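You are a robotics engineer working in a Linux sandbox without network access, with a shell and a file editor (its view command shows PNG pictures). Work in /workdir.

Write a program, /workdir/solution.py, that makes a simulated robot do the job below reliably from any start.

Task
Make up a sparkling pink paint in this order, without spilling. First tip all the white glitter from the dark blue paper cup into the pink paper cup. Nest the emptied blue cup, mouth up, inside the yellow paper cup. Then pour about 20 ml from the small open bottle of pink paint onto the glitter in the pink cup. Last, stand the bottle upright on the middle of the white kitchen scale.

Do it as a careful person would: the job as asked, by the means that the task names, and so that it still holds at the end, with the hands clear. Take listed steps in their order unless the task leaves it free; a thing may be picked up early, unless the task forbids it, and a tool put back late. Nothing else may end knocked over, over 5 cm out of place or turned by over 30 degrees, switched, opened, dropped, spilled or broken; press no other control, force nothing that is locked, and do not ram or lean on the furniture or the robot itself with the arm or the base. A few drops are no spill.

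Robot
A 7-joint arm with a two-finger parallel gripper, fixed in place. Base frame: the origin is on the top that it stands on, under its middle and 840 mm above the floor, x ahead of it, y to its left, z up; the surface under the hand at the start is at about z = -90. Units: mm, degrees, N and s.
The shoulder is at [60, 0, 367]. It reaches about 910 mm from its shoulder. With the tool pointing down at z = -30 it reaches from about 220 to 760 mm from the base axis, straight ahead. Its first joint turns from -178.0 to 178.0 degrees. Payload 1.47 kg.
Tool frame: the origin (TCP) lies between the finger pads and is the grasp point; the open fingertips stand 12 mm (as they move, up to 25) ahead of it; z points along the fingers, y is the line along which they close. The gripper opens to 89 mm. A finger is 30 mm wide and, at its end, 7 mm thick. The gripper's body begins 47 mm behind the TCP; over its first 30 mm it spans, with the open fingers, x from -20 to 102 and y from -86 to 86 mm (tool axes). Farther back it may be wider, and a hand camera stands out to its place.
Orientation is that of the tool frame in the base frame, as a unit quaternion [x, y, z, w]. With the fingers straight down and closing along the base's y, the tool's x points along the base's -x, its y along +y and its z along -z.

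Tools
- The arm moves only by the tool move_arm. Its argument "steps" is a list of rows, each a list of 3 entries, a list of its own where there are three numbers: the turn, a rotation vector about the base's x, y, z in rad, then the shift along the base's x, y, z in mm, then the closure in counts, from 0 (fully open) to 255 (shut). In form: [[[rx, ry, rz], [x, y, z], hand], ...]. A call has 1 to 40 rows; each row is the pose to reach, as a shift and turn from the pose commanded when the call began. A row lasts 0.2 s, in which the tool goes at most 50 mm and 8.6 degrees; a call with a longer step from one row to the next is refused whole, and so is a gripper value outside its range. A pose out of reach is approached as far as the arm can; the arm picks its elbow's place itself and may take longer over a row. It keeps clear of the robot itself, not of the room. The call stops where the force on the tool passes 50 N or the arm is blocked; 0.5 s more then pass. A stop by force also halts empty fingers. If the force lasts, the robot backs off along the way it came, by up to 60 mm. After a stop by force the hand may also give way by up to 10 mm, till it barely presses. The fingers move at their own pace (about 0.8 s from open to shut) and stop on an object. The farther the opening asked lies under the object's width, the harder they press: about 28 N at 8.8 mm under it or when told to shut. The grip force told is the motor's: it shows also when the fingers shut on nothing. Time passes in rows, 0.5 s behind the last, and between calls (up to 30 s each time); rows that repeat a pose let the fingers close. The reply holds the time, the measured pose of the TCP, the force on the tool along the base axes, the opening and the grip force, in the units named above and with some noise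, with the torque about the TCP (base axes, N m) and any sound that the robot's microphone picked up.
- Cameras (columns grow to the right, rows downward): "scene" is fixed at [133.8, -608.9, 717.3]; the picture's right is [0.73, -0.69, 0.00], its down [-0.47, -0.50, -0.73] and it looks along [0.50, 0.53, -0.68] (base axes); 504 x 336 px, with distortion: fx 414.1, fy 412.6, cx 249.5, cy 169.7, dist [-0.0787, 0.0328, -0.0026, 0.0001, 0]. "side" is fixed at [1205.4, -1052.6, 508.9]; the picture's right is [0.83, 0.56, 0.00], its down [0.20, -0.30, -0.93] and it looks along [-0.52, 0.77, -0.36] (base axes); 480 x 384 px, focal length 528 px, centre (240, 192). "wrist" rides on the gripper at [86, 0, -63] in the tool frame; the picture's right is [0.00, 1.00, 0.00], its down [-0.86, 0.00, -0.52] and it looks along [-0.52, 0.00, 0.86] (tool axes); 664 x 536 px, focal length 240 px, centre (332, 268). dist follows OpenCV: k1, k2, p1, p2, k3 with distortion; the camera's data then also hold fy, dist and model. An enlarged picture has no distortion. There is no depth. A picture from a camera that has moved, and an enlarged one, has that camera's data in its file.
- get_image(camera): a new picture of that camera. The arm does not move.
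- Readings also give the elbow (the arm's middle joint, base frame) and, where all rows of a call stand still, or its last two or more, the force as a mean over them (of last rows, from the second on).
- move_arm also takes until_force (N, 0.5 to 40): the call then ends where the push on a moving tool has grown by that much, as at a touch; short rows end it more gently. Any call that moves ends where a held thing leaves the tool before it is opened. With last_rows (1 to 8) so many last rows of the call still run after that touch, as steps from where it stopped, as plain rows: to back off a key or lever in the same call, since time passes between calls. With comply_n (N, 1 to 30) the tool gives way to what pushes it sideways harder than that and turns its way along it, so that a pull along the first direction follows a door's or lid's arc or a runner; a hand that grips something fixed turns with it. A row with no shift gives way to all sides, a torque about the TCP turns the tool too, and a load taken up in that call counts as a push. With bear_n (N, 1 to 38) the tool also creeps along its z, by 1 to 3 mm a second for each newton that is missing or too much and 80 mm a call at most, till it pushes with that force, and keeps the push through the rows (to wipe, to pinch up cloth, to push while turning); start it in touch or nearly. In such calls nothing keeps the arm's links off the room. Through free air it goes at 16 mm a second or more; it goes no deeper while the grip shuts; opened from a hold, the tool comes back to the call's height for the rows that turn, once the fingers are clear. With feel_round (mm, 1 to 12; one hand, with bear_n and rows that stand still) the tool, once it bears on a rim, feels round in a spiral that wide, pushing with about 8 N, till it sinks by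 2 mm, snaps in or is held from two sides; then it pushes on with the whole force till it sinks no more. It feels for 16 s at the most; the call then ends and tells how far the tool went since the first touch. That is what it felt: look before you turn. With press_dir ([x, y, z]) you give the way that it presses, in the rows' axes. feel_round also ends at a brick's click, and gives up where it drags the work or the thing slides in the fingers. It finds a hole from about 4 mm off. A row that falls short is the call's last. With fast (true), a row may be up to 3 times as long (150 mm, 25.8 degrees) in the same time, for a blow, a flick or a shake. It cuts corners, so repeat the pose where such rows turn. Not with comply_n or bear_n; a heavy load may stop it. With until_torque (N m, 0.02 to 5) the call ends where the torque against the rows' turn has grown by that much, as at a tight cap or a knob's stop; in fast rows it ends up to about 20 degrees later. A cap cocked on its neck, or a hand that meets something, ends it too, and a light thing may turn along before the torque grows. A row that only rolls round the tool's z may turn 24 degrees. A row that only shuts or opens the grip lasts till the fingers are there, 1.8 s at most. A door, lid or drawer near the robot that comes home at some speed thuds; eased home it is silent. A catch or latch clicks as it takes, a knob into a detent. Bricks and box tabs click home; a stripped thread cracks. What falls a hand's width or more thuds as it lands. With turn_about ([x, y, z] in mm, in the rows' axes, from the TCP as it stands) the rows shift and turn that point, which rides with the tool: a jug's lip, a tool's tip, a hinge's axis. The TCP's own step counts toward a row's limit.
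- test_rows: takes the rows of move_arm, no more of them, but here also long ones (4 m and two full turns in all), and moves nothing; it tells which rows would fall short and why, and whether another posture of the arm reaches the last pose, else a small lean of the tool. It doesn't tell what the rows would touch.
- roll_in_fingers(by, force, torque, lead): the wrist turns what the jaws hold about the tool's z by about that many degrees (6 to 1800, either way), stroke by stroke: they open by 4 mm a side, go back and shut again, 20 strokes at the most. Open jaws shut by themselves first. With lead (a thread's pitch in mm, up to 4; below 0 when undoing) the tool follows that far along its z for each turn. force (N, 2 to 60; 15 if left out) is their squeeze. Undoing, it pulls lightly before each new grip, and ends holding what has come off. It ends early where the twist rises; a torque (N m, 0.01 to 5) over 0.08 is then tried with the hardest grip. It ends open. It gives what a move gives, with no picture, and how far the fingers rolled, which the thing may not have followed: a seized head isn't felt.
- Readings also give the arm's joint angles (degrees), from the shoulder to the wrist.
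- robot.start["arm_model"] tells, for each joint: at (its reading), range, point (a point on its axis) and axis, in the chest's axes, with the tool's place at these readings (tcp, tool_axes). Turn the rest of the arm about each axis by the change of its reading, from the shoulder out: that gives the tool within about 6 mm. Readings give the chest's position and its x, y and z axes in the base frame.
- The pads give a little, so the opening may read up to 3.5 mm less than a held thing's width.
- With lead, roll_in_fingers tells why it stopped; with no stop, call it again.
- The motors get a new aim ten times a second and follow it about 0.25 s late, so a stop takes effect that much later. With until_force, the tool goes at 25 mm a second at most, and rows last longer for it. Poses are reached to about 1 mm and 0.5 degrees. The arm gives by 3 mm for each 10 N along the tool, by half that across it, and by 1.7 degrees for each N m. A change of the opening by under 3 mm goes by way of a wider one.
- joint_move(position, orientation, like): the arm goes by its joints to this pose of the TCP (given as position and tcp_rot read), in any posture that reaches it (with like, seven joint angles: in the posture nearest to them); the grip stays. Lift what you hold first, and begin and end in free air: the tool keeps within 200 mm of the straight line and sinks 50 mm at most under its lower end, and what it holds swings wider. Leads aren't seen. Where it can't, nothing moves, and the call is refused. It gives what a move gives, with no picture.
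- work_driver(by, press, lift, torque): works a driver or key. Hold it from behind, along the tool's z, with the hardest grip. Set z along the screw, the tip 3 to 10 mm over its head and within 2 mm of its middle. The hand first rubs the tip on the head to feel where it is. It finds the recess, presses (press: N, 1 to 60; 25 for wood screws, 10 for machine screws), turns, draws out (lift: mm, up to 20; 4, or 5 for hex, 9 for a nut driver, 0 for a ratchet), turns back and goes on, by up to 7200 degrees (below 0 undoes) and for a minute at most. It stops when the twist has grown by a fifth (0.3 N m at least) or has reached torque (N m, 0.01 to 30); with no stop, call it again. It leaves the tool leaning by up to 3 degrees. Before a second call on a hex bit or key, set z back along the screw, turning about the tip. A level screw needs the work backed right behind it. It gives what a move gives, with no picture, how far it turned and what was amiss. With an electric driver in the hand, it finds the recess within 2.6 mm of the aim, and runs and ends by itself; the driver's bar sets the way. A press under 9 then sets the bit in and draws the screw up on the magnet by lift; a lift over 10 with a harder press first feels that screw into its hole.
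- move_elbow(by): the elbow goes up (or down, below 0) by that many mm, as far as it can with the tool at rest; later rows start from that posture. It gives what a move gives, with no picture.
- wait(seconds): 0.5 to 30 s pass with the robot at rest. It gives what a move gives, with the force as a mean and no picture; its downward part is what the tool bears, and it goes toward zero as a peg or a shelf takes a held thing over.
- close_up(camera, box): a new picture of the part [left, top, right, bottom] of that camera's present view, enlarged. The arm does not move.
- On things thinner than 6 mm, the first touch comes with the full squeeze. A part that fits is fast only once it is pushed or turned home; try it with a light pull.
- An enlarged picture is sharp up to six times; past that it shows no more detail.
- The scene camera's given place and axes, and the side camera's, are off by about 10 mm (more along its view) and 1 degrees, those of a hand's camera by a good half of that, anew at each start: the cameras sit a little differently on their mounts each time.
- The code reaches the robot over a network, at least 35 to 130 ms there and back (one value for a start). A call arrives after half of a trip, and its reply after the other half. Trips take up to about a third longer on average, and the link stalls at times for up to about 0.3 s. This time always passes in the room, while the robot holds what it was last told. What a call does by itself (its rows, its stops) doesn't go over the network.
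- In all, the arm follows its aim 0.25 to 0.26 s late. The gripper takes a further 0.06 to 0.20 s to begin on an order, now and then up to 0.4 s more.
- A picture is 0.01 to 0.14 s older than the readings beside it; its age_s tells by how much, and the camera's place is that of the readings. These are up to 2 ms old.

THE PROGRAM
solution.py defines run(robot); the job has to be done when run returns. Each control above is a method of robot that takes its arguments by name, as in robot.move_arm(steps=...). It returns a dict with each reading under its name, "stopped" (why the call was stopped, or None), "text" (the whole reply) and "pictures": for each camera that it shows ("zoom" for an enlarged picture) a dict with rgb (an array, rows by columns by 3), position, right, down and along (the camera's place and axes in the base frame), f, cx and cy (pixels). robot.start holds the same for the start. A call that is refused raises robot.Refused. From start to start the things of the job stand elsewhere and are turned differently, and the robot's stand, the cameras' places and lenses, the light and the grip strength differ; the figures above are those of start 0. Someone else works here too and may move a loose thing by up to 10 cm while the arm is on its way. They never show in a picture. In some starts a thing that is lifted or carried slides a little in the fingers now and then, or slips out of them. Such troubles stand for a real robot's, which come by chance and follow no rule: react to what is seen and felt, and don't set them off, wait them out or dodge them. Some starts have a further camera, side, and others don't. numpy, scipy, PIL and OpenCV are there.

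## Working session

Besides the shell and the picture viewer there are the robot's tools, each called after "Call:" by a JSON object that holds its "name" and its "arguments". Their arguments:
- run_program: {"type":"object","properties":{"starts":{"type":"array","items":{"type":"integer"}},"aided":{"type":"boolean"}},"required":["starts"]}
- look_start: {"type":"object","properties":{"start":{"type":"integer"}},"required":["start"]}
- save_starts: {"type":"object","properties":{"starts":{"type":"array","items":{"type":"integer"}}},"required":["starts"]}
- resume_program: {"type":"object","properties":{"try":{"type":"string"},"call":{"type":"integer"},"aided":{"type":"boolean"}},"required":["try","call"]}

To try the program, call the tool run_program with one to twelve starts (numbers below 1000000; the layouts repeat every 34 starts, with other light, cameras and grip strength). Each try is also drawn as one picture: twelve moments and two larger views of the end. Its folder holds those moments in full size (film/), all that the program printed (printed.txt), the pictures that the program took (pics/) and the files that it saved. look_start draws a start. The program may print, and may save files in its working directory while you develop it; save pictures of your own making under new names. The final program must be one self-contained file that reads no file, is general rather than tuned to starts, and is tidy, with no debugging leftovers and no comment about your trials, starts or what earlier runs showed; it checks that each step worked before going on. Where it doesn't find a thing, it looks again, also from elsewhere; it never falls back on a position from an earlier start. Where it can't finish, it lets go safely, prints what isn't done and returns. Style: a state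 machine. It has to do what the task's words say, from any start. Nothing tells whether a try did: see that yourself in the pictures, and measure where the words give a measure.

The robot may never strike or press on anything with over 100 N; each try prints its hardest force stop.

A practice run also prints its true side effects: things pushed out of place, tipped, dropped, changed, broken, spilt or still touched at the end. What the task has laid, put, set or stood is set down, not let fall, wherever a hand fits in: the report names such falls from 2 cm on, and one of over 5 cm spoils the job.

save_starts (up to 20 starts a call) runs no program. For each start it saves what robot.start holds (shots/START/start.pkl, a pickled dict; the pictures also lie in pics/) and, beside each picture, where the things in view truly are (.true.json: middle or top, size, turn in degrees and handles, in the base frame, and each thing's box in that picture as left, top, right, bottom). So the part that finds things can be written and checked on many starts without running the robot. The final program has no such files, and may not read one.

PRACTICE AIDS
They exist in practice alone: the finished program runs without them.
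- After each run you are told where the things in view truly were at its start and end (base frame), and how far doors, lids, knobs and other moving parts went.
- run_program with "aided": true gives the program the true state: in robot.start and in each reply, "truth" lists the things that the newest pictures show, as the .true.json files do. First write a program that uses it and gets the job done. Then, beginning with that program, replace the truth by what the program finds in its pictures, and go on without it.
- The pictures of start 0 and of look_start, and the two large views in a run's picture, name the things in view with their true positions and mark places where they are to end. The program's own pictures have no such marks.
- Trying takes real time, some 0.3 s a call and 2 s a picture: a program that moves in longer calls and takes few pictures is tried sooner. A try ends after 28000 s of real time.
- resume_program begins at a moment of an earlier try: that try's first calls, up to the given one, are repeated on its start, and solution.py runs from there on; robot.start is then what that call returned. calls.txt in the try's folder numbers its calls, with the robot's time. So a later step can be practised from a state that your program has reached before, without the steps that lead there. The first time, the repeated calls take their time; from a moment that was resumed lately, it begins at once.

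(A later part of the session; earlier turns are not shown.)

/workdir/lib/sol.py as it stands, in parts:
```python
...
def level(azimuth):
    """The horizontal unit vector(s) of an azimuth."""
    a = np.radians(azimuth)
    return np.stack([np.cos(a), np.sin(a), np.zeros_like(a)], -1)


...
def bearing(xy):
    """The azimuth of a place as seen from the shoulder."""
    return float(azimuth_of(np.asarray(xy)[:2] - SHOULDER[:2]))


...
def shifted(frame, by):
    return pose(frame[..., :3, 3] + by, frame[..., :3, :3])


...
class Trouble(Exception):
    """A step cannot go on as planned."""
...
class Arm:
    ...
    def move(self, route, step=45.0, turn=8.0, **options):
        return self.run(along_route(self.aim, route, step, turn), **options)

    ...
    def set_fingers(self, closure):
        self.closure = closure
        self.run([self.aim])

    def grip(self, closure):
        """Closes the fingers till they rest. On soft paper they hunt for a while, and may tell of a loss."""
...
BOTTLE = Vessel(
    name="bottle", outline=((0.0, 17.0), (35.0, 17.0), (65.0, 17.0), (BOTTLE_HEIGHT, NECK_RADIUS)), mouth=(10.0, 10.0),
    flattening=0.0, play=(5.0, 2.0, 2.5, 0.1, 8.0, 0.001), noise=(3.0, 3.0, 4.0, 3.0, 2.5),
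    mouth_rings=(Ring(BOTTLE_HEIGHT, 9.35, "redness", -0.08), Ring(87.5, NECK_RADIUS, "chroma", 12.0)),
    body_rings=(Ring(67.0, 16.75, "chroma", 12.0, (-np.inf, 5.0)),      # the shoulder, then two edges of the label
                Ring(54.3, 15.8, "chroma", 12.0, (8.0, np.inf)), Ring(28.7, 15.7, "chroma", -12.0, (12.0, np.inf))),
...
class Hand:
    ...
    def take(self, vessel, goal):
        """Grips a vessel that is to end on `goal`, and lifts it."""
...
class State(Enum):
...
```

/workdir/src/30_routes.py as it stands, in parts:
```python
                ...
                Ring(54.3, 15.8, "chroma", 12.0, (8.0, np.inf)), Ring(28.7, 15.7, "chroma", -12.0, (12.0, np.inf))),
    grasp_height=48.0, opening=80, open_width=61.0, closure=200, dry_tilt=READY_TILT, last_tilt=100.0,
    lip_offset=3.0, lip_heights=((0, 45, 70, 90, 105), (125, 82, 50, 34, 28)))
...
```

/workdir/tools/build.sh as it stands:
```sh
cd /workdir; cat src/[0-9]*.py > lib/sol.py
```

```bash
cd /workdir; cat > solution.py <<'E'
import sys; sys.path.insert(0,'/workdir/lib')
import spy, sol as S, numpy as np
class Job(S.Job):
    first=True
    def take_cup(self): return S.State.TAKE_BOTTLE
    def take_bottle(self):
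        if not self.first:
            self.hand.take(S.BOTTLE,'scale'); return S.State.STAND_BOTTLE
        self.first=False
        arm=self.arm; move=arm.move
        def lift(route,step=45.,turn=8.,**k):
            if step!=8.0: return move(route,step,turn,**k)
            arm.move=move
            arm.set_fingers(S.BOTTLE.opening); move([S.shifted(arm.aim,50*S.UP)],10.); arm.grip(200)
            move([S.shifted(arm.aim,25*S.UP)],8.)
            raise S.Trouble('test: hanging')
        arm.move=lift
        self.hand.take(S.BOTTLE,'scale')
def run(robot): spy.run(robot,Job)
E
```

```text
(no output)
```

Call:
{"name": "run_program", "arguments": {"starts": [77,80], "aided": true}}

```text
start 77: the program ran to its end; ended at 106 s after 82 calls; force stops 0; side effects: none; picture: runs/034_start77/film.png
truly, at the start (base frame, mm): paper cup middle [812.0, -338.0, -54.0], turned -123.0 degrees; paper cup middle [632.0, -32.0, -54.0], turned -22.0 degrees; paper cup middle [482.0, 180.0, -54.0], turned -64.0 degrees; paint bottle middle [464.0, -380.0, -46.0], turned 117.0 degrees; kitchen scale pan top [458.0, -54.0, -72.0], turned 0.0 degrees; sponge middle [230.0, -90.0, 16.0]; kitchen scale tare button middle [513.0, -158.0, -71.0], slid to -0.0 (shut 0.0, open 2.0); kitchen scale middle [458.0, -72.0, -81.0], turned 0.0 degrees
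truly, at the end (base frame, mm): paper cup middle [812.0, -338.0, -54.0], turned -123.0 degrees; paper cup middle [632.0, -32.0, -54.0], turned -22.0 degrees; paper cup middle [482.0, 180.0, -54.0], turned -64.0 degrees; paint bottle middle [456.0, -54.0, -28.0], turned -78.0 degrees; kitchen scale pan top [458.0, -54.0, -72.0], turned 0.0 degrees; sponge middle [230.0, -90.0, 16.0]; kitchen scale middle [458.0, -72.0, -81.0], turned 0.0 degrees; kitchen scale tare button middle [513.0, -158.0, -71.0], slid to -0.0 (shut 0.0, open 2.0); cotton rag middle [14.0, -56.0, 3.0], its own corners [[-117.0, -181.0, 3.0], [121.0, -189.0, 4.0], [133.0, 52.0, 3.0], [-103.0, 62.0, 5.0]], 100% lying open
truly, parts that move: kitchen scale tare button slides from 0 (shut) to 2 (open) mm: -0 at the start, -0 to -0 on the way, -0 at the end
TAKE_BOTTLE: test: hanging
The bottle stands 1 mm from the middle of the pan.
Not done: tip the glitter into the pink cup; nest the blue cup in the yellow cup; pour about 20 ml of paint onto the glitter.

start 80: the program ran to its end; ended at 132 s after 106 calls; force stops 0; side effects: none; picture: runs/034_start80/film.png
truly, at the start (base frame, mm): paper cup middle [695.0, 422.0, -54.0], turned 130.0 degrees; paper cup middle [522.0, 394.0, -54.0], turned 124.0 degrees; paper cup middle [299.0, 493.0, -54.0], turned -158.0 degrees; paint bottle middle [600.0, 144.0, -46.0], turned -147.0 degrees; kitchen scale pan top [417.0, 231.0, -72.0], turned 45.0 degrees; sponge middle [191.0, 134.0, 16.0]; lamp plug middle [278.0, 684.0, 70.0], turned 45.0 degrees
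truly, at the end (base frame, mm): paper cup middle [695.0, 422.0, -54.0], turned 130.0 degrees; paper cup middle [522.0, 394.0, -54.0], turned 124.0 degrees; paper cup middle [299.0, 493.0, -54.0], turned -158.0 degrees; paint bottle middle [415.0, 230.0, -28.0], turned -43.0 degrees; kitchen scale pan top [417.0, 231.0, -72.0], turned 45.0 degrees; sponge middle [191.0, 134.0, 16.0]; kitchen scale middle [429.0, 218.0, -81.0], turned 45.0 degrees; kitchen scale tare button middle [529.0, 196.0, -71.0], slid to -0.0 (shut 0.0, open 2.0); cotton rag middle [14.0, 5.0, 3.0], its own corners [[10.0, -175.0, 3.0], [184.0, -13.0, 4.0], [22.0, 167.0, 3.0], [-152.0, 6.0, 5.0]], 100% lying open
truly, parts that move: kitchen scale tare button slides from 0 (shut) to 2 (open) mm: -0 at the start, -0 to -0 on the way, -0 at the end
TAKE_BOTTLE: test: hanging
TAKE_BOTTLE: stopped in row 11: the held thing left the tool; the commanded pose is now the measured one
The bottle stands 1 mm from the middle of the pan.
Not done: tip the glitter into the pink cup; nest the blue cup in the yellow cup; pour about 20 ml of paint onto the glitter.
```

```bash
cd /workdir; for r in 034_start77 034_start80; do echo == $r; grep -B4 -A16 "PRINT TAKE" runs/$r/log.txt | cut -c1-220 | sed 's/q=\[[^]]*\]//' | grep -v costs | head -48; done
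```

```text
== 034_start77
 37 take/grip/wait               wait t=54.0 p=[462.6, -382.4, 10.1] F=[0.9, -0.2, 3.1] w=21.1 g=3.5   
 38 take/grip/wait               wait t=55.1 p=[462.6, -382.4, 10.1] F=[-0.7, -0.4, 2.7] w=21.1 g=4.6   
 39 take                         move4 t=56.4 p=[461.6, -379.6, 32.3] F=[0.0, 1.1, -1.3] w=20.2 g=2.8   
        truth: bottle[461, -376, -24, 0]
PRINT TAKE_BOTTLE: test: hanging
 40 recover/check_hold           PIC wrist wrist
      [refine_slide] [  4.1  -0.8 -24.1   0.   -1.9] e0.00 shares [15 45 17  0  0]
      [refine_slide] [0.5 0.  0.3 0.  4.7] e0.00 shares [21  4 11  0  0]
      [find_slide] None
      [check_hold] HOLDERR [ -2.6  -0.3 -52.3] tilt 0 vs 0
 41 recover/put_back             move15 t=58.7 p=[462.0, -380.4, 10.1] F=[0.4, 0.6, -1.5] w=20.2 g=2.5  stopped in row 6: the force on the tool changed by as much as was asked; the comma
        truth: bottle[460, -375, -45, 0]
 42 recover/put_back/let_go/set_fingers move1 t=59.9 p=[462.4, -380.7, 10.4] F=[-0.2, 0.3, 1.2] w=60.6 g=0.0   
        truth: bottle[460, -375, -46, 0]
 43 recover/rise                 move4 t=61.4 p=[462.7, -378.2, 92.4] F=[0.0, 0.2, 1.0] w=60.6 g=0.0   
 45 recover/reset_posture        move8 t=63.7 p=[604.9, -132.1, 171.9] F=[0.2, 0.1, 0.2] w=60.6 g=0.0   
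 46 recover/reset_posture/straighten join t=64.5 p=[603.9, -132.6, 169.2] F=[0.6, -0.2, 0.2] w=60.6 g=0.1   
 48 take/reset_posture           move1 t=65.3 p=[604.1, -132.7, 169.6] F=[-0.2, -0.2, -0.3] w=60.6 g=0.2   
 49 take/reset_posture/straighten join t=66.1 p=[604.1, -132.7, 169.5] F=[-0.5, -0.4, 0.2] w=60.6 g=0.1   
== 034_start80
 37 take/grip/wait               wait t=55.2 p=[600.9, 143.6, 11.6] F=[0.3, 1.0, -0.2] w=20.0 g=1.0   
 38 take/grip/wait               wait t=56.2 p=[600.9, 143.6, 11.6] F=[1.3, -0.3, 0.9] w=20.0 g=1.3   
 39 take                         move4 t=57.6 p=[600.7, 144.5, 34.6] F=[1.0, -0.9, -1.0] w=20.0 g=1.8   
        truth: bottle[600, 145, -23, 0]
PRINT TAKE_BOTTLE: test: hanging
 40 recover/check_hold           PIC wrist wrist
      [refine_slide] [  7.3  -1.2 -22.8   0.   -2.8] e0.00 shares [17 44 14  0  0]
      [refine_slide] [-0.7 -0.2 -1.4  0.  -3.5] e-0.00 shares [21  4  3  0  0]
      [find_slide] None
      [check_hold] HOLDERR [  1.6   0.3 -52.6] tilt 0 vs 0
 41 recover/put_back             move15 t=60.1 p=[600.6, 144.9, 10.4] F=[0.3, 1.0, -1.0] w=19.8 g=0.8  stopped in row 7: the force on the tool changed by as much as was asked; the commanded
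        truth: bottle[599, 145, -45, 1]
 42 recover/put_back/let_go/set_fingers move1 t=61.5 p=[600.8, 145.0, 10.5] F=[-0.1, 0.0, -0.6] w=60.8 g=0.0   
        truth: bottle[601, 145, -46, 0]
 43 recover/rise                 move4 t=62.8 p=[601.2, 145.3, 93.1] F=[0.6, 0.1, 0.0] w=60.8 g=0.0   
 45 recover/reset_posture        move6 t=64.7 p=[504.7, 337.0, 168.4] F=[-0.1, 0.6, 0.0] w=60.8 g=0.0   
 46 recover/reset_posture/straighten join t=65.5 p=[507.2, 336.2, 170.6] F=[-0.5, 0.1, 0.2] w=60.8 g=0.1   
 48 take/reset_posture           move1 t=66.4 p=[507.1, 336.2, 170.4] F=[0.1, 0.2, -0.3] w=60.8 g=0.1   
 49 take/reset_posture/straighten join t=67.2 p=[507.1, 336.2, 170.4] F=[0.0, 0.2, -0.6] w=60.8 g=0.1   
--
 61 take/grip/wait               wait t=80.5 p=[600.0, 144.7, -40.3] F=[0.1, 1.3, 0.9] w=32.0 g=28.0   
 62 take/grip/wait               wait t=81.6 p=[600.0, 144.7, -40.3] F=[-0.4, -0.1, 1.4] w=32.0 g=27.7   
 63 take                         move15 t=84.3 p=[601.0, 146.1, 36.1] F=[0.8, -0.3, -0.5] w=20.0 g=2.9  stopped in row 11: the held thing left the tool; the commanded pose is now the meas
        truth: bottle[604, 157, -25, 0]
PRINT TAKE_BOTTLE: stopped in row 11: the held thing left the tool; the commanded pose is now the measured one
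 64 recover/check_hold           PIC wrist wrist
      [refine_slide] [ 12.3  -2.7 -31.    0.    7.3] e-0.00 shares [22 38 20  0  0]
      [refine_slide] [-1.6 -0.  -5.4 -0.  -0.8] e0.00 shares [26  1  6  0  0]
      [find_slide] None
      [check_hold] HOLDERR [ 11.6   0.4 -56.9] tilt 0 vs 0
 65 recover/put_back             move16 t=86.5 p=[601.4, 146.9, 14.4] F=[0.0, 0.2, 0.1] w=20.0 g=2.9  stopped in row 6: the force on the tool changed by as much as was asked; the commande
        truth: bottle[604, 158, -46, 0]
 66 recover/put_back/let_go/set_fingers move1 t=87.9 p=[601.8, 147.0, 15.6] F=[0.7, 0.4, 0.8] w=60.6 g=0.1   
        truth: bottle[605, 158, -46, 0]
 67 recover/rise                 move4 t=89.3 p=[599.0, 144.7, 89.9] F=[-0.2, 0.6, -0.4] w=60.6 g=0.0   
 69 recover/reset_posture        move6 t=91.3 p=[504.6, 338.7, 168.8] F=[-0.2, -0.3, -1.3] w=60.6 g=0.1   
 70 recover/reset_posture/straighten join t=92.7 p=[507.6, 336.5, 170.4] F=[-0.1, -0.1, 1.1] w=60.6 g=0.0   
 72 take/reset_posture           move1 t=93.5 p=[507.7, 336.9, 170.7] F=[-0.1, 0.6, -0.2] w=60.6 g=0.1   
 73 take/reset_posture/straighten join t=94.3 p=[507.6, 336.9, 170.6] F=[-0.3, 0.2, -0.7] w=60.6 g=0.1   
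```

```bash
cd /workdir; grep -H -A1 "left the tool" runs/0[23]*/log.txt | grep -v PRINT | grep -v "^--" | sed 's/q=\[[^]]*\]//; s/the commanded pose.*//; s/runs\///; s/log.txt//' | grep -v "grip/set_fingers\|PIC\|grip/wait" | cut -c1-210 | head -60
```

```text
026_start17/:180 recover/set_down/look        move9 t=219.0 p=[63.3, 465.5, 90.7] F=[0.4, 0.5, -0.5] w=19.7 g=0.1  stopped in row 1: the held thing left the tool; 
026_start17/-        truth: bottle[149, 363, -508, 123]
026_start18/:184 stand_bottle/locate/look     move8 t=245.9 p=[343.0, -162.0, 99.2] F=[0.1, -1.9, 1.3] w=19.6 g=0.1  stopped in row 6: the held thing left the tool; 
026_start18/-        truth: bottle[230, -301, -803, 55]
026_start7/:236 recover/set_down/hover       move8 t=286.2 p=[266.0, -355.4, 98.4] F=[0.0, -0.8, -0.3] w=19.9 g=0.1  stopped in row 1: the held thing left the tool; 
026_start7/-        truth: bottle[87, -287, -824, 91]
030_start42/: 92 take_bottle/take             move15 t=125.9 p=[366.6, -459.7, 71.2] F=[0.6, -0.2, 0.5] w=19.6 g=0.0  stopped in row 15: the held thing left the tool; 
030_start42/-        truth: bottle[365, -462, -46, 0]
032_start77/: 92 take_bottle/take             move15 t=127.0 p=[464.5, -381.9, 36.4] F=[0.0, 0.4, -0.2] w=19.8 g=1.6  stopped in row 12: the held thing left the tool; 
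032_start77/-        truth: bottle[465, -380, -27, 1]
034_start80/: 63 take                         move15 t=84.3 p=[601.0, 146.1, 36.1] F=[0.8, -0.3, -0.5] w=20.0 g=2.9  stopped in row 11: the held thing left the tool; 
034_start80/-        truth: bottle[604, 157, -25, 0]
```

```bash
cd /workdir; sed -i 's/open_width=61.0, closure=200/open_width=61.0, closure=220/' src/30_routes.py; sh tools/build.sh; cat > solution.py <<'E'
import sys,os; sys.path.insert(0,'/workdir/lib')
import spy, sol as S, numpy as np
class Job(S.Job):
    first=True
    def take_cup(self): return S.State.TAKE_BOTTLE
    def take_bottle(self):
        if not self.first:
            self.hand.take(S.BOTTLE,'scale'); return S.State.STAND_BOTTLE
        self.first=False
        arm=self.arm; move=arm.move
        h={'78':44,'79':50,'81':55}[os.getcwd()[-2:]]
        def lift(route,step=45.,turn=8.,**k):
            if step!=8.0: return move(route,step,turn,**k)
            arm.move=move
            arm.set_fingers(S.BOTTLE.opening); move([S.shifted(arm.aim,h*S.UP)],10.); arm.grip(S.BOTTLE.closure)
            move([S.shifted(arm.aim,(150-h)*S.UP)],8.)
            move([S.shifted(arm.aim,-60*S.level(S.bearing(arm.aim[:3,3])))])
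            raise S.Trouble('test: hanging')
        arm.move=lift
        self.hand.take(S.BOTTLE,'scale')
def run(robot): spy.run(robot,Job)
E
```

```text
(no output)
```

Call:
{"name": "run_program", "arguments": {"starts": [78,79,81], "aided": true}}

```text
start 78: the program ran to its end; ended at 125 s after 92 calls; force stops 0; side effects: none; picture: runs/035_start78/film.png
truly, at the start (base frame, mm): paper cup middle [789.0, -59.0, -54.0], turned 19.0 degrees; paper cup middle [663.0, -146.0, -54.0], turned 53.0 degrees; paper cup middle [572.0, 157.0, -54.0], turned 134.0 degrees; paint bottle middle [706.0, -321.0, -46.0], turned 7.0 degrees; kitchen scale pan top [458.0, -72.0, -72.0], turned 0.0 degrees; sponge middle [230.0, -90.0, 16.0]; kitchen scale tare button middle [513.0, -176.0, -71.0], slid to -0.0 (shut 0.0, open 2.0); kitchen scale middle [458.0, -90.0, -81.0], turned 0.0 degrees
truly, at the end (base frame, mm): paper cup middle [789.0, -59.0, -54.0], turned 19.0 degrees; paper cup middle [663.0, -146.0, -54.0], turned 53.0 degrees; paper cup middle [572.0, 157.0, -54.0], turned 134.0 degrees; paint bottle middle [459.0, -73.0, -28.0], turned 70.0 degrees; kitchen scale pan top [458.0, -72.0, -72.0], turned 0.0 degrees; sponge middle [230.0, -90.0, 16.0]; kitchen scale middle [458.0, -90.0, -81.0], turned 0.0 degrees; kitchen scale tare button middle [513.0, -176.0, -71.0], slid to -0.0 (shut 0.0, open 2.0); cotton rag middle [14.0, -56.0, 3.0], its own corners [[-117.0, -181.0, 3.0], [121.0, -189.0, 4.0], [133.0, 52.0, 3.0], [-103.0, 62.0, 5.0]], 100% lying open
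truly, parts that move: kitchen scale tare button slides from 0 (shut) to 2 (open) mm: -0 at the start, -0 to -0 on the way, -0 at the end; lamp button slides from 0 (shut) to 3 (open) mm: -0 at the start, -0 to -0 on the way, -0 at the end
TAKE_BOTTLE: test: hanging
The bottle stands 3 mm from the middle of the pan.
Not done: tip the glitter into the pink cup; nest the blue cup in the yellow cup; pour about 20 ml of paint onto the glitter.

start 79: the program ran to its end; ended at 117 s after 92 calls; force stops 0; side effects: none; picture: runs/035_start79/film.png
truly, at the start (base frame, mm): paper cup middle [786.0, 385.0, -54.0], turned 98.0 degrees; paper cup middle [594.0, 529.0, -54.0], turned -141.0 degrees; paper cup middle [389.0, 501.0, -54.0], turned -22.0 degrees; paint bottle middle [733.0, 233.0, -46.0], turned 156.0 degrees; kitchen scale pan top [454.0, 194.0, -72.0], turned 45.0 degrees; sponge middle [191.0, 134.0, 16.0]; lamp plug middle [278.0, 684.0, 70.0], turned 45.0 degrees
truly, at the end (base frame, mm): paper cup middle [786.0, 385.0, -54.0], turned 98.0 degrees; paper cup middle [594.0, 529.0, -54.0], turned -141.0 degrees; paper cup middle [316.0, 467.0, -54.0], turned -22.0 degrees; paint bottle middle [453.0, 193.0, -28.0], turned -156.0 degrees; kitchen scale pan top [454.0, 194.0, -72.0], turned 45.0 degrees; sponge middle [191.0, 134.0, 16.0]; kitchen scale middle [467.0, 181.0, -81.0], turned 45.0 degrees; kitchen scale tare button middle [566.0, 159.0, -71.0], slid to -0.0 (shut 0.0, open 2.0); cotton rag middle [14.0, 5.0, 3.0], its own corners [[10.0, -175.0, 3.0], [184.0, -13.0, 4.0], [22.0, 167.0, 3.0], [-152.0, 6.0, 5.0]], 100% lying open
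truly, parts that move: kitchen scale tare button slides from 0 (shut) to 2 (open) mm: -0 at the start, -0 to -0 on the way, -0 at the end; lamp button slides from 0 (shut) to 3 (open) mm: -0 at the start, -0 to -0 on the way, -0 at the end
TAKE_BOTTLE: test: hanging
The bottle stands 1 mm from the middle of the pan.
Not done: tip the glitter into the pink cup; nest the blue cup in the yellow cup; pour about 20 ml of paint onto the glitter.

start 81: the program ran to its end; ended at 124 s after 93 calls; force stops 0; side effects: none; picture: runs/035_start81/film.png
truly, at the start (base frame, mm): paper cup middle [391.0, 728.0, -54.0], turned -17.0 degrees; paper cup middle [243.0, 623.0, -54.0], turned 142.0 degrees; paper cup middle [205.0, 758.0, -54.0], turned 43.0 degrees; paint bottle middle [487.0, 667.0, -46.0], turned -9.0 degrees; kitchen scale pan top [215.0, 458.0, -72.0], turned 90.0 degrees; lamp plug middle [-238.0, 680.0, 70.0], turned 90.0 degrees; sponge middle [90.0, 230.0, 16.0]
truly, at the end (base frame, mm): paper cup middle [391.0, 728.0, -54.0], turned -17.0 degrees; paper cup middle [243.0, 623.0, -54.0], turned 142.0 degrees; paper cup middle [205.0, 758.0, -54.0], turned 43.0 degrees; paint bottle middle [215.0, 457.0, -28.0], turned -57.0 degrees; kitchen scale pan top [215.0, 458.0, -72.0], turned 90.0 degrees; sponge middle [90.0, 230.0, 16.0]; kitchen scale middle [233.0, 458.0, -81.0], turned 90.0 degrees; kitchen scale tare button middle [319.0, 513.0, -71.0], slid to -0.0 (shut 0.0, open 2.0); cotton rag middle [56.0, 14.0, 3.0], its own corners [[181.0, -117.0, 3.0], [189.0, 121.0, 4.0], [-52.0, 133.0, 3.0], [-62.0, -103.0, 5.0]], 100% lying open
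truly, parts that move: kitchen scale tare button slides from 0 (shut) to 2 (open) mm: -0 at the start, -0 to -0 on the way, -0 at the end
TAKE_BOTTLE: test: hanging
The bottle stands 1 mm from the middle of the pan.
Not done: tip the glitter into the pink cup; nest the blue cup in the yellow cup; pour about 20 ml of paint onto the glitter.
```

```bash
cd /workdir; for r in runs/035_*; do echo == $r; grep -B7 -A42 "PRINT TAKE_BOTTLE: test" $r/log.txt | cut -c1-200 | sed 's/q=\[[^]]*\]//; s/F=\[[^]]*\]//' | grep -v "costs\|refine\|PIC\|update"; done
```

```text
== runs/035_start78
        truth: bottle[705, -323, -46, 1]
 37 take/grip/wait               wait t=58.6 p=[703.8, -323.0, 1.2]  w=31.8 g=26.2   
 38 take/grip/wait               wait t=59.7 p=[703.8, -323.0, 1.2]  w=31.8 g=26.2   
 39 take                         move14 t=63.1 p=[705.2, -323.2, 109.1]  w=31.8 g=26.4   
        truth: bottle[707, -323, 62, 1]
 40 take                         move2 t=64.1 p=[651.8, -297.3, 109.4]  w=31.8 g=26.2   
        truth: bottle[653, -298, 62, 1]
PRINT TAKE_BOTTLE: test: hanging
      [find_slide] None
      [check_hold] HOLDERR [  2.6  -1.5 -44.6] tilt 1 vs 0
 43 recover/set_down/look        move2 t=65.9 p=[602.1, -267.5, 97.4]  w=31.8 g=26.2   
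        truth: bottle[604, -268, 50, 1]
      [find_slide] None
      [check_hold] HOLDERR [  3.6  -1.9 -44.6] tilt 1 vs 0
 46 recover/set_down/hover       move4 t=68.5 p=[709.8, -323.4, 41.4]  w=31.8 g=25.5   
        truth: bottle[711, -324, -6, 1]
      [find_slide] None
      [check_hold] HOLDERR [  2.9  -2.4 -44.6] tilt 1 vs 0
 48 recover/set_down/stand/lower move2 t=70.2 p=[708.9, -324.5, 33.0]  w=31.8 g=25.9   
        truth: bottle[710, -325, -14, 1]
      [find_slide] None
      [check_hold] HOLDERR [  2.8  -2.3 -44.2] tilt 1 vs 0
 50 recover/set_down/stand/lower move1 t=71.7 p=[708.6, -324.5, 32.4]  w=31.8 g=25.8   
        truth: bottle[710, -325, -15, 1]
 51 recover/set_down/stand/lower move29 t=74.9 p=[707.9, -323.5, 1.2]  w=31.8 g=25.1  stopped in row 13: the force on the tool changed by as much as wa
        truth: bottle[709, -324, -46, 1]
      [lower] 43.7
 52 recover/set_down/stand/let_go/set_fingers move1 t=76.3 p=[707.9, -323.5, 1.1]  w=61.9 g=0.0   
        truth: bottle[709, -323, -46, 0]
 53 recover/set_down/rise        move4 t=78.0 p=[706.2, -322.6, 90.5]  w=61.2 g=0.1   
 55 recover/reset_posture        move7 t=80.1 p=[611.6, -82.9, 167.7]  w=61.5 g=0.0   
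 56 recover/reset_posture/straighten join t=81.0 p=[613.9, -84.3, 170.1]  w=61.2 g=0.0   
 58 take/reset_posture           move1 t=82.0 p=[614.0, -84.2, 170.1]  w=61.2 g=0.0   
== runs/035_start79
        truth: bottle[732, 231, -46, 1]
 37 take/grip/wait               wait t=58.2 p=[734.0, 231.8, 12.1]  w=20.8 g=23.0   
 38 take/grip/wait               wait t=59.3 p=[734.0, 231.8, 12.1]  w=20.8 g=22.2   
 39 take                         move13 t=62.5 p=[733.1, 231.8, 109.6]  w=20.8 g=22.3   
        truth: bottle[731, 231, 51, 1]
 40 take                         move2 t=63.6 p=[677.4, 212.0, 108.4]  w=20.8 g=23.1   
        truth: bottle[675, 211, 50, 1]
PRINT TAKE_BOTTLE: test: hanging
      [find_slide] None
      [check_hold] HOLDERR [ -2.   -0.9 -54.1] tilt 1 vs 0
 43 recover/set_down/look        move2 t=65.2 p=[620.8, 195.1, 99.1]  w=20.8 g=22.4   
        truth: bottle[619, 194, 41, 1]
      [find_slide] None
      [check_hold] HOLDERR [ -1.4  -1.1 -53.8] tilt 1 vs 0
 46 recover/set_down/hover       move4 t=67.5 p=[734.3, 231.2, 41.8]  w=20.8 g=22.8   
        truth: bottle[732, 230, -16, 1]
      [find_slide] None
      [check_hold] HOLDERR [ -1.9  -1.1 -54.5] tilt 1 vs 0
 48 recover/set_down/stand/lower move2 t=69.0 p=[733.4, 232.1, 33.2]  w=20.8 g=23.1   
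        truth: bottle[731, 231, -25, 1]
      [find_slide] None
      [check_hold] HOLDERR [ -2.   -0.9 -53.9] tilt 1 vs 0
 50 recover/set_down/stand/lower move1 t=70.2 p=[733.1, 232.0, 32.7]  w=20.8 g=22.8   
 51 recover/set_down/stand/lower move29 t=72.8 p=[732.7, 232.7, 12.2]  w=20.3 g=22.6  stopped in row 10: the force on the tool changed by as much as wa
        truth: bottle[730, 231, -46, 1]
      [lower] 53.4
 52 recover/set_down/stand/let_go/set_fingers move1 t=74.1 p=[732.7, 232.6, 12.0]  w=61.0 g=0.0   
        truth: bottle[729, 231, -46, 0]
 53 recover/set_down/rise        move4 t=75.7 p=[732.1, 231.9, 89.6]  w=61.0 g=0.0   
 55 recover/reset_posture        move6 t=77.5 p=[518.6, 317.6, 171.0]  w=61.0 g=0.0   
 56 recover/reset_posture/straighten join t=78.4 p=[520.1, 319.6, 169.6]  w=61.0 g=0.0   
 58 take/reset_posture           move1 t=79.2 p=[520.0, 319.5, 169.6]  w=61.0 g=0.0   
 59 take/reset_posture/straighten join t=80.0 p=[520.0, 319.5, 169.6]  w=61.0 g=0.0   
== runs/035_start81
 36 take/grip/set_fingers        move1 t=57.6 p=[486.9, 668.4, 13.9]  w=20.7 g=28.5   
 37 take/grip/wait               wait t=58.8 p=[486.9, 668.4, 13.9]  w=20.7 g=28.1   
 38 take/grip/wait               wait t=59.9 p=[486.9, 668.4, 13.9]  w=20.7 g=27.9   
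 39 take                         move12 t=63.0 p=[487.2, 667.4, 109.3]  w=20.7 g=27.6   
        truth: bottle[486, 666, 49, 0]
 40 take                         move2 t=64.0 p=[455.2, 616.5, 109.5]  w=20.7 g=27.7   
        truth: bottle[455, 615, 50, 0]
PRINT TAKE_BOTTLE: test: hanging
      [find_slide] None
      [check_hold] HOLDERR [  0.1   0.9 -55. ] tilt 0 vs 0
 43 recover/set_down/look        move2 t=65.8 p=[424.1, 569.1, 98.6]  w=20.7 g=28.2   
        truth: bottle[423, 568, 39, 0]
      [find_slide] None
      [check_hold] HOLDERR [  0.2   0.5 -55.1] tilt 0 vs 0
 46 recover/set_down/hover       move4 t=68.6 p=[488.5, 669.3, 45.1]  w=20.7 g=27.9   
        truth: bottle[487, 668, -15, 0]
      [find_slide] None
      [check_hold] HOLDERR [ -0.1   0.7 -55.6] tilt 0 vs 0
 48 recover/set_down/stand/lower move2 t=70.3 p=[487.5, 669.6, 34.6]  w=20.7 g=28.0   
        truth: bottle[486, 668, -25, 0]
      [find_slide] None
      [check_hold] HOLDERR [ -0.3   0.5 -56.1] tilt 0 vs 0
 50 recover/set_down/stand/lower move1 t=71.8 p=[487.5, 669.3, 34.3]  w=20.7 g=28.0   
        truth: bottle[486, 668, -26, 0]
 51 recover/set_down/stand/lower move29 t=74.4 p=[486.8, 670.0, 14.0]  w=20.7 g=27.7  stopped in row 10: the force on the tool changed by as much as was as
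        truth: bottle[485, 669, -46, 1]
      [lower] 54.4
 52 recover/set_down/stand/let_go/set_fingers move1 t=75.9 p=[487.0, 669.6, 13.7]  w=60.7 g=0.0   
        truth: bottle[485, 668, -46, 0]
 53 recover/set_down/rise        move4 t=77.5 p=[486.3, 670.2, 91.3]  w=60.7 g=0.1   
 55 recover/reset_posture        move7 t=79.8 p=[257.1, 522.5, 169.8]  w=60.7 g=0.1   
 56 recover/reset_posture/straighten join t=80.7 p=[260.6, 523.0, 170.9]  w=60.7 g=0.1   
 58 take/reset_posture           move1 t=81.7 p=[260.4, 523.0, 170.8]  w=60.7 g=0.0   
```

```bash
cd /workdir; sh tools/build.sh; cp lib/sol.py solution.py; cp solution.py old/final_a.py; awk 'length>120' solution.py | wc -l; grep -n "open(\|import" solution.py
```

```text
0
7:import itertools
8:from collections import Counter
9:from contextlib import suppress
10:from dataclasses import astuple, dataclass
11:from enum import Enum, auto
13:import cv2
14:import numpy as np
15:from scipy import ndimage
16:from scipy.optimize import least_squares
17:from scipy.spatial.transform import Rotation
```

Call:
{"name": "run_program", "arguments": {"starts": [82,83], "aided": true}}

```text
start 82: the program ran to its end; ended at 176 s after 132 calls; force stops 0; side effects: none; picture: runs/036_start82/film.png
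truly, at the start (base frame, mm): paper cup middle [345.0, 417.0, -54.0], turned 60.0 degrees; paper cup middle [218.0, 636.0, -54.0], turned -10.0 degrees; paper cup middle [18.0, 658.0, -54.0], turned -64.0 degrees; paint bottle middle [398.0, 539.0, -46.0], turned -44.0 degrees; kitchen scale pan top [153.0, 408.0, -72.0], turned 90.0 degrees
truly, at the end (base frame, mm): paper cup middle [18.0, 658.0, -30.0], turned 139.0 degrees; paper cup middle [168.0, 703.0, -54.0], turned -8.0 degrees; paper cup middle [18.0, 658.0, -54.0], turned -64.0 degrees; paint bottle middle [154.0, 409.0, -28.0], turned -85.0 degrees; kitchen scale pan top [153.0, 408.0, -72.0], turned 90.0 degrees; sponge middle [90.0, 180.0, 16.0]; kitchen scale middle [171.0, 408.0, -81.0], turned 90.0 degrees; kitchen scale tare button middle [257.0, 463.0, -71.0], slid to -0.0 (shut 0.0, open 2.0); cotton rag middle [56.0, -36.0, 3.0], its own corners [[181.0, -167.0, 3.0], [189.0, 71.0, 4.0], [-52.0, 83.0, 3.0], [-62.0, -153.0, 5.0]], 100% lying open
truly, parts that move: kitchen scale tare button slides from 0 (shut) to 2 (open) mm: -0 at the start, -0 to -0 on the way, -0 at the end; lamp button slides from 0 (shut) to 3 (open) mm: -0 at the start, -0 to -0 on the way, -0 at the end
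The pink cup holds 19.6 ml of paint.
The bottle stands 2 mm from the middle of the pan.
The job is done.

start 83: the program ran to its end; ended at 174 s after 128 calls; force stops 0; side effects: none; picture: runs/036_start83/film.png
truly, at the start (base frame, mm): paper cup middle [392.0, 657.0, -54.0], turned 115.0 degrees; paper cup middle [213.0, 608.0, -54.0], turned 45.0 degrees; paper cup middle [92.0, 594.0, -54.0], turned -15.0 degrees; paint bottle middle [470.0, 448.0, -46.0], turned -103.0 degrees; kitchen scale pan top [254.0, 458.0, -72.0], turned 90.0 degrees
truly, at the end (base frame, mm): paper cup middle [92.0, 594.0, -27.0], turned 114.0 degrees; paper cup middle [213.0, 608.0, -54.0], turned 45.0 degrees; paper cup middle [92.0, 594.0, -54.0], turned -15.0 degrees; paint bottle middle [255.0, 460.0, -28.0], turned -26.0 degrees; kitchen scale pan top [254.0, 458.0, -72.0], turned 90.0 degrees; sponge middle [90.0, 230.0, 16.0]; kitchen scale middle [272.0, 458.0, -81.0], turned 90.0 degrees; kitchen scale tare button middle [358.0, 513.0, -71.0], slid to -0.0 (shut 0.0, open 2.0); cotton rag middle [56.0, 14.0, 3.0], its own corners [[181.0, -117.0, 3.0], [189.0, 121.0, 4.0], [-52.0, 133.0, 3.0], [-62.0, -103.0, 5.0]], 100% lying open
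truly, parts that move: kitchen scale tare button slides from 0 (shut) to 2 (open) mm: -0 at the start, -0 to -0 on the way, -0 at the end
The pink cup holds 17.8 ml of paint.
The bottle stands 4 mm from the middle of the pan.
The job is done.
```

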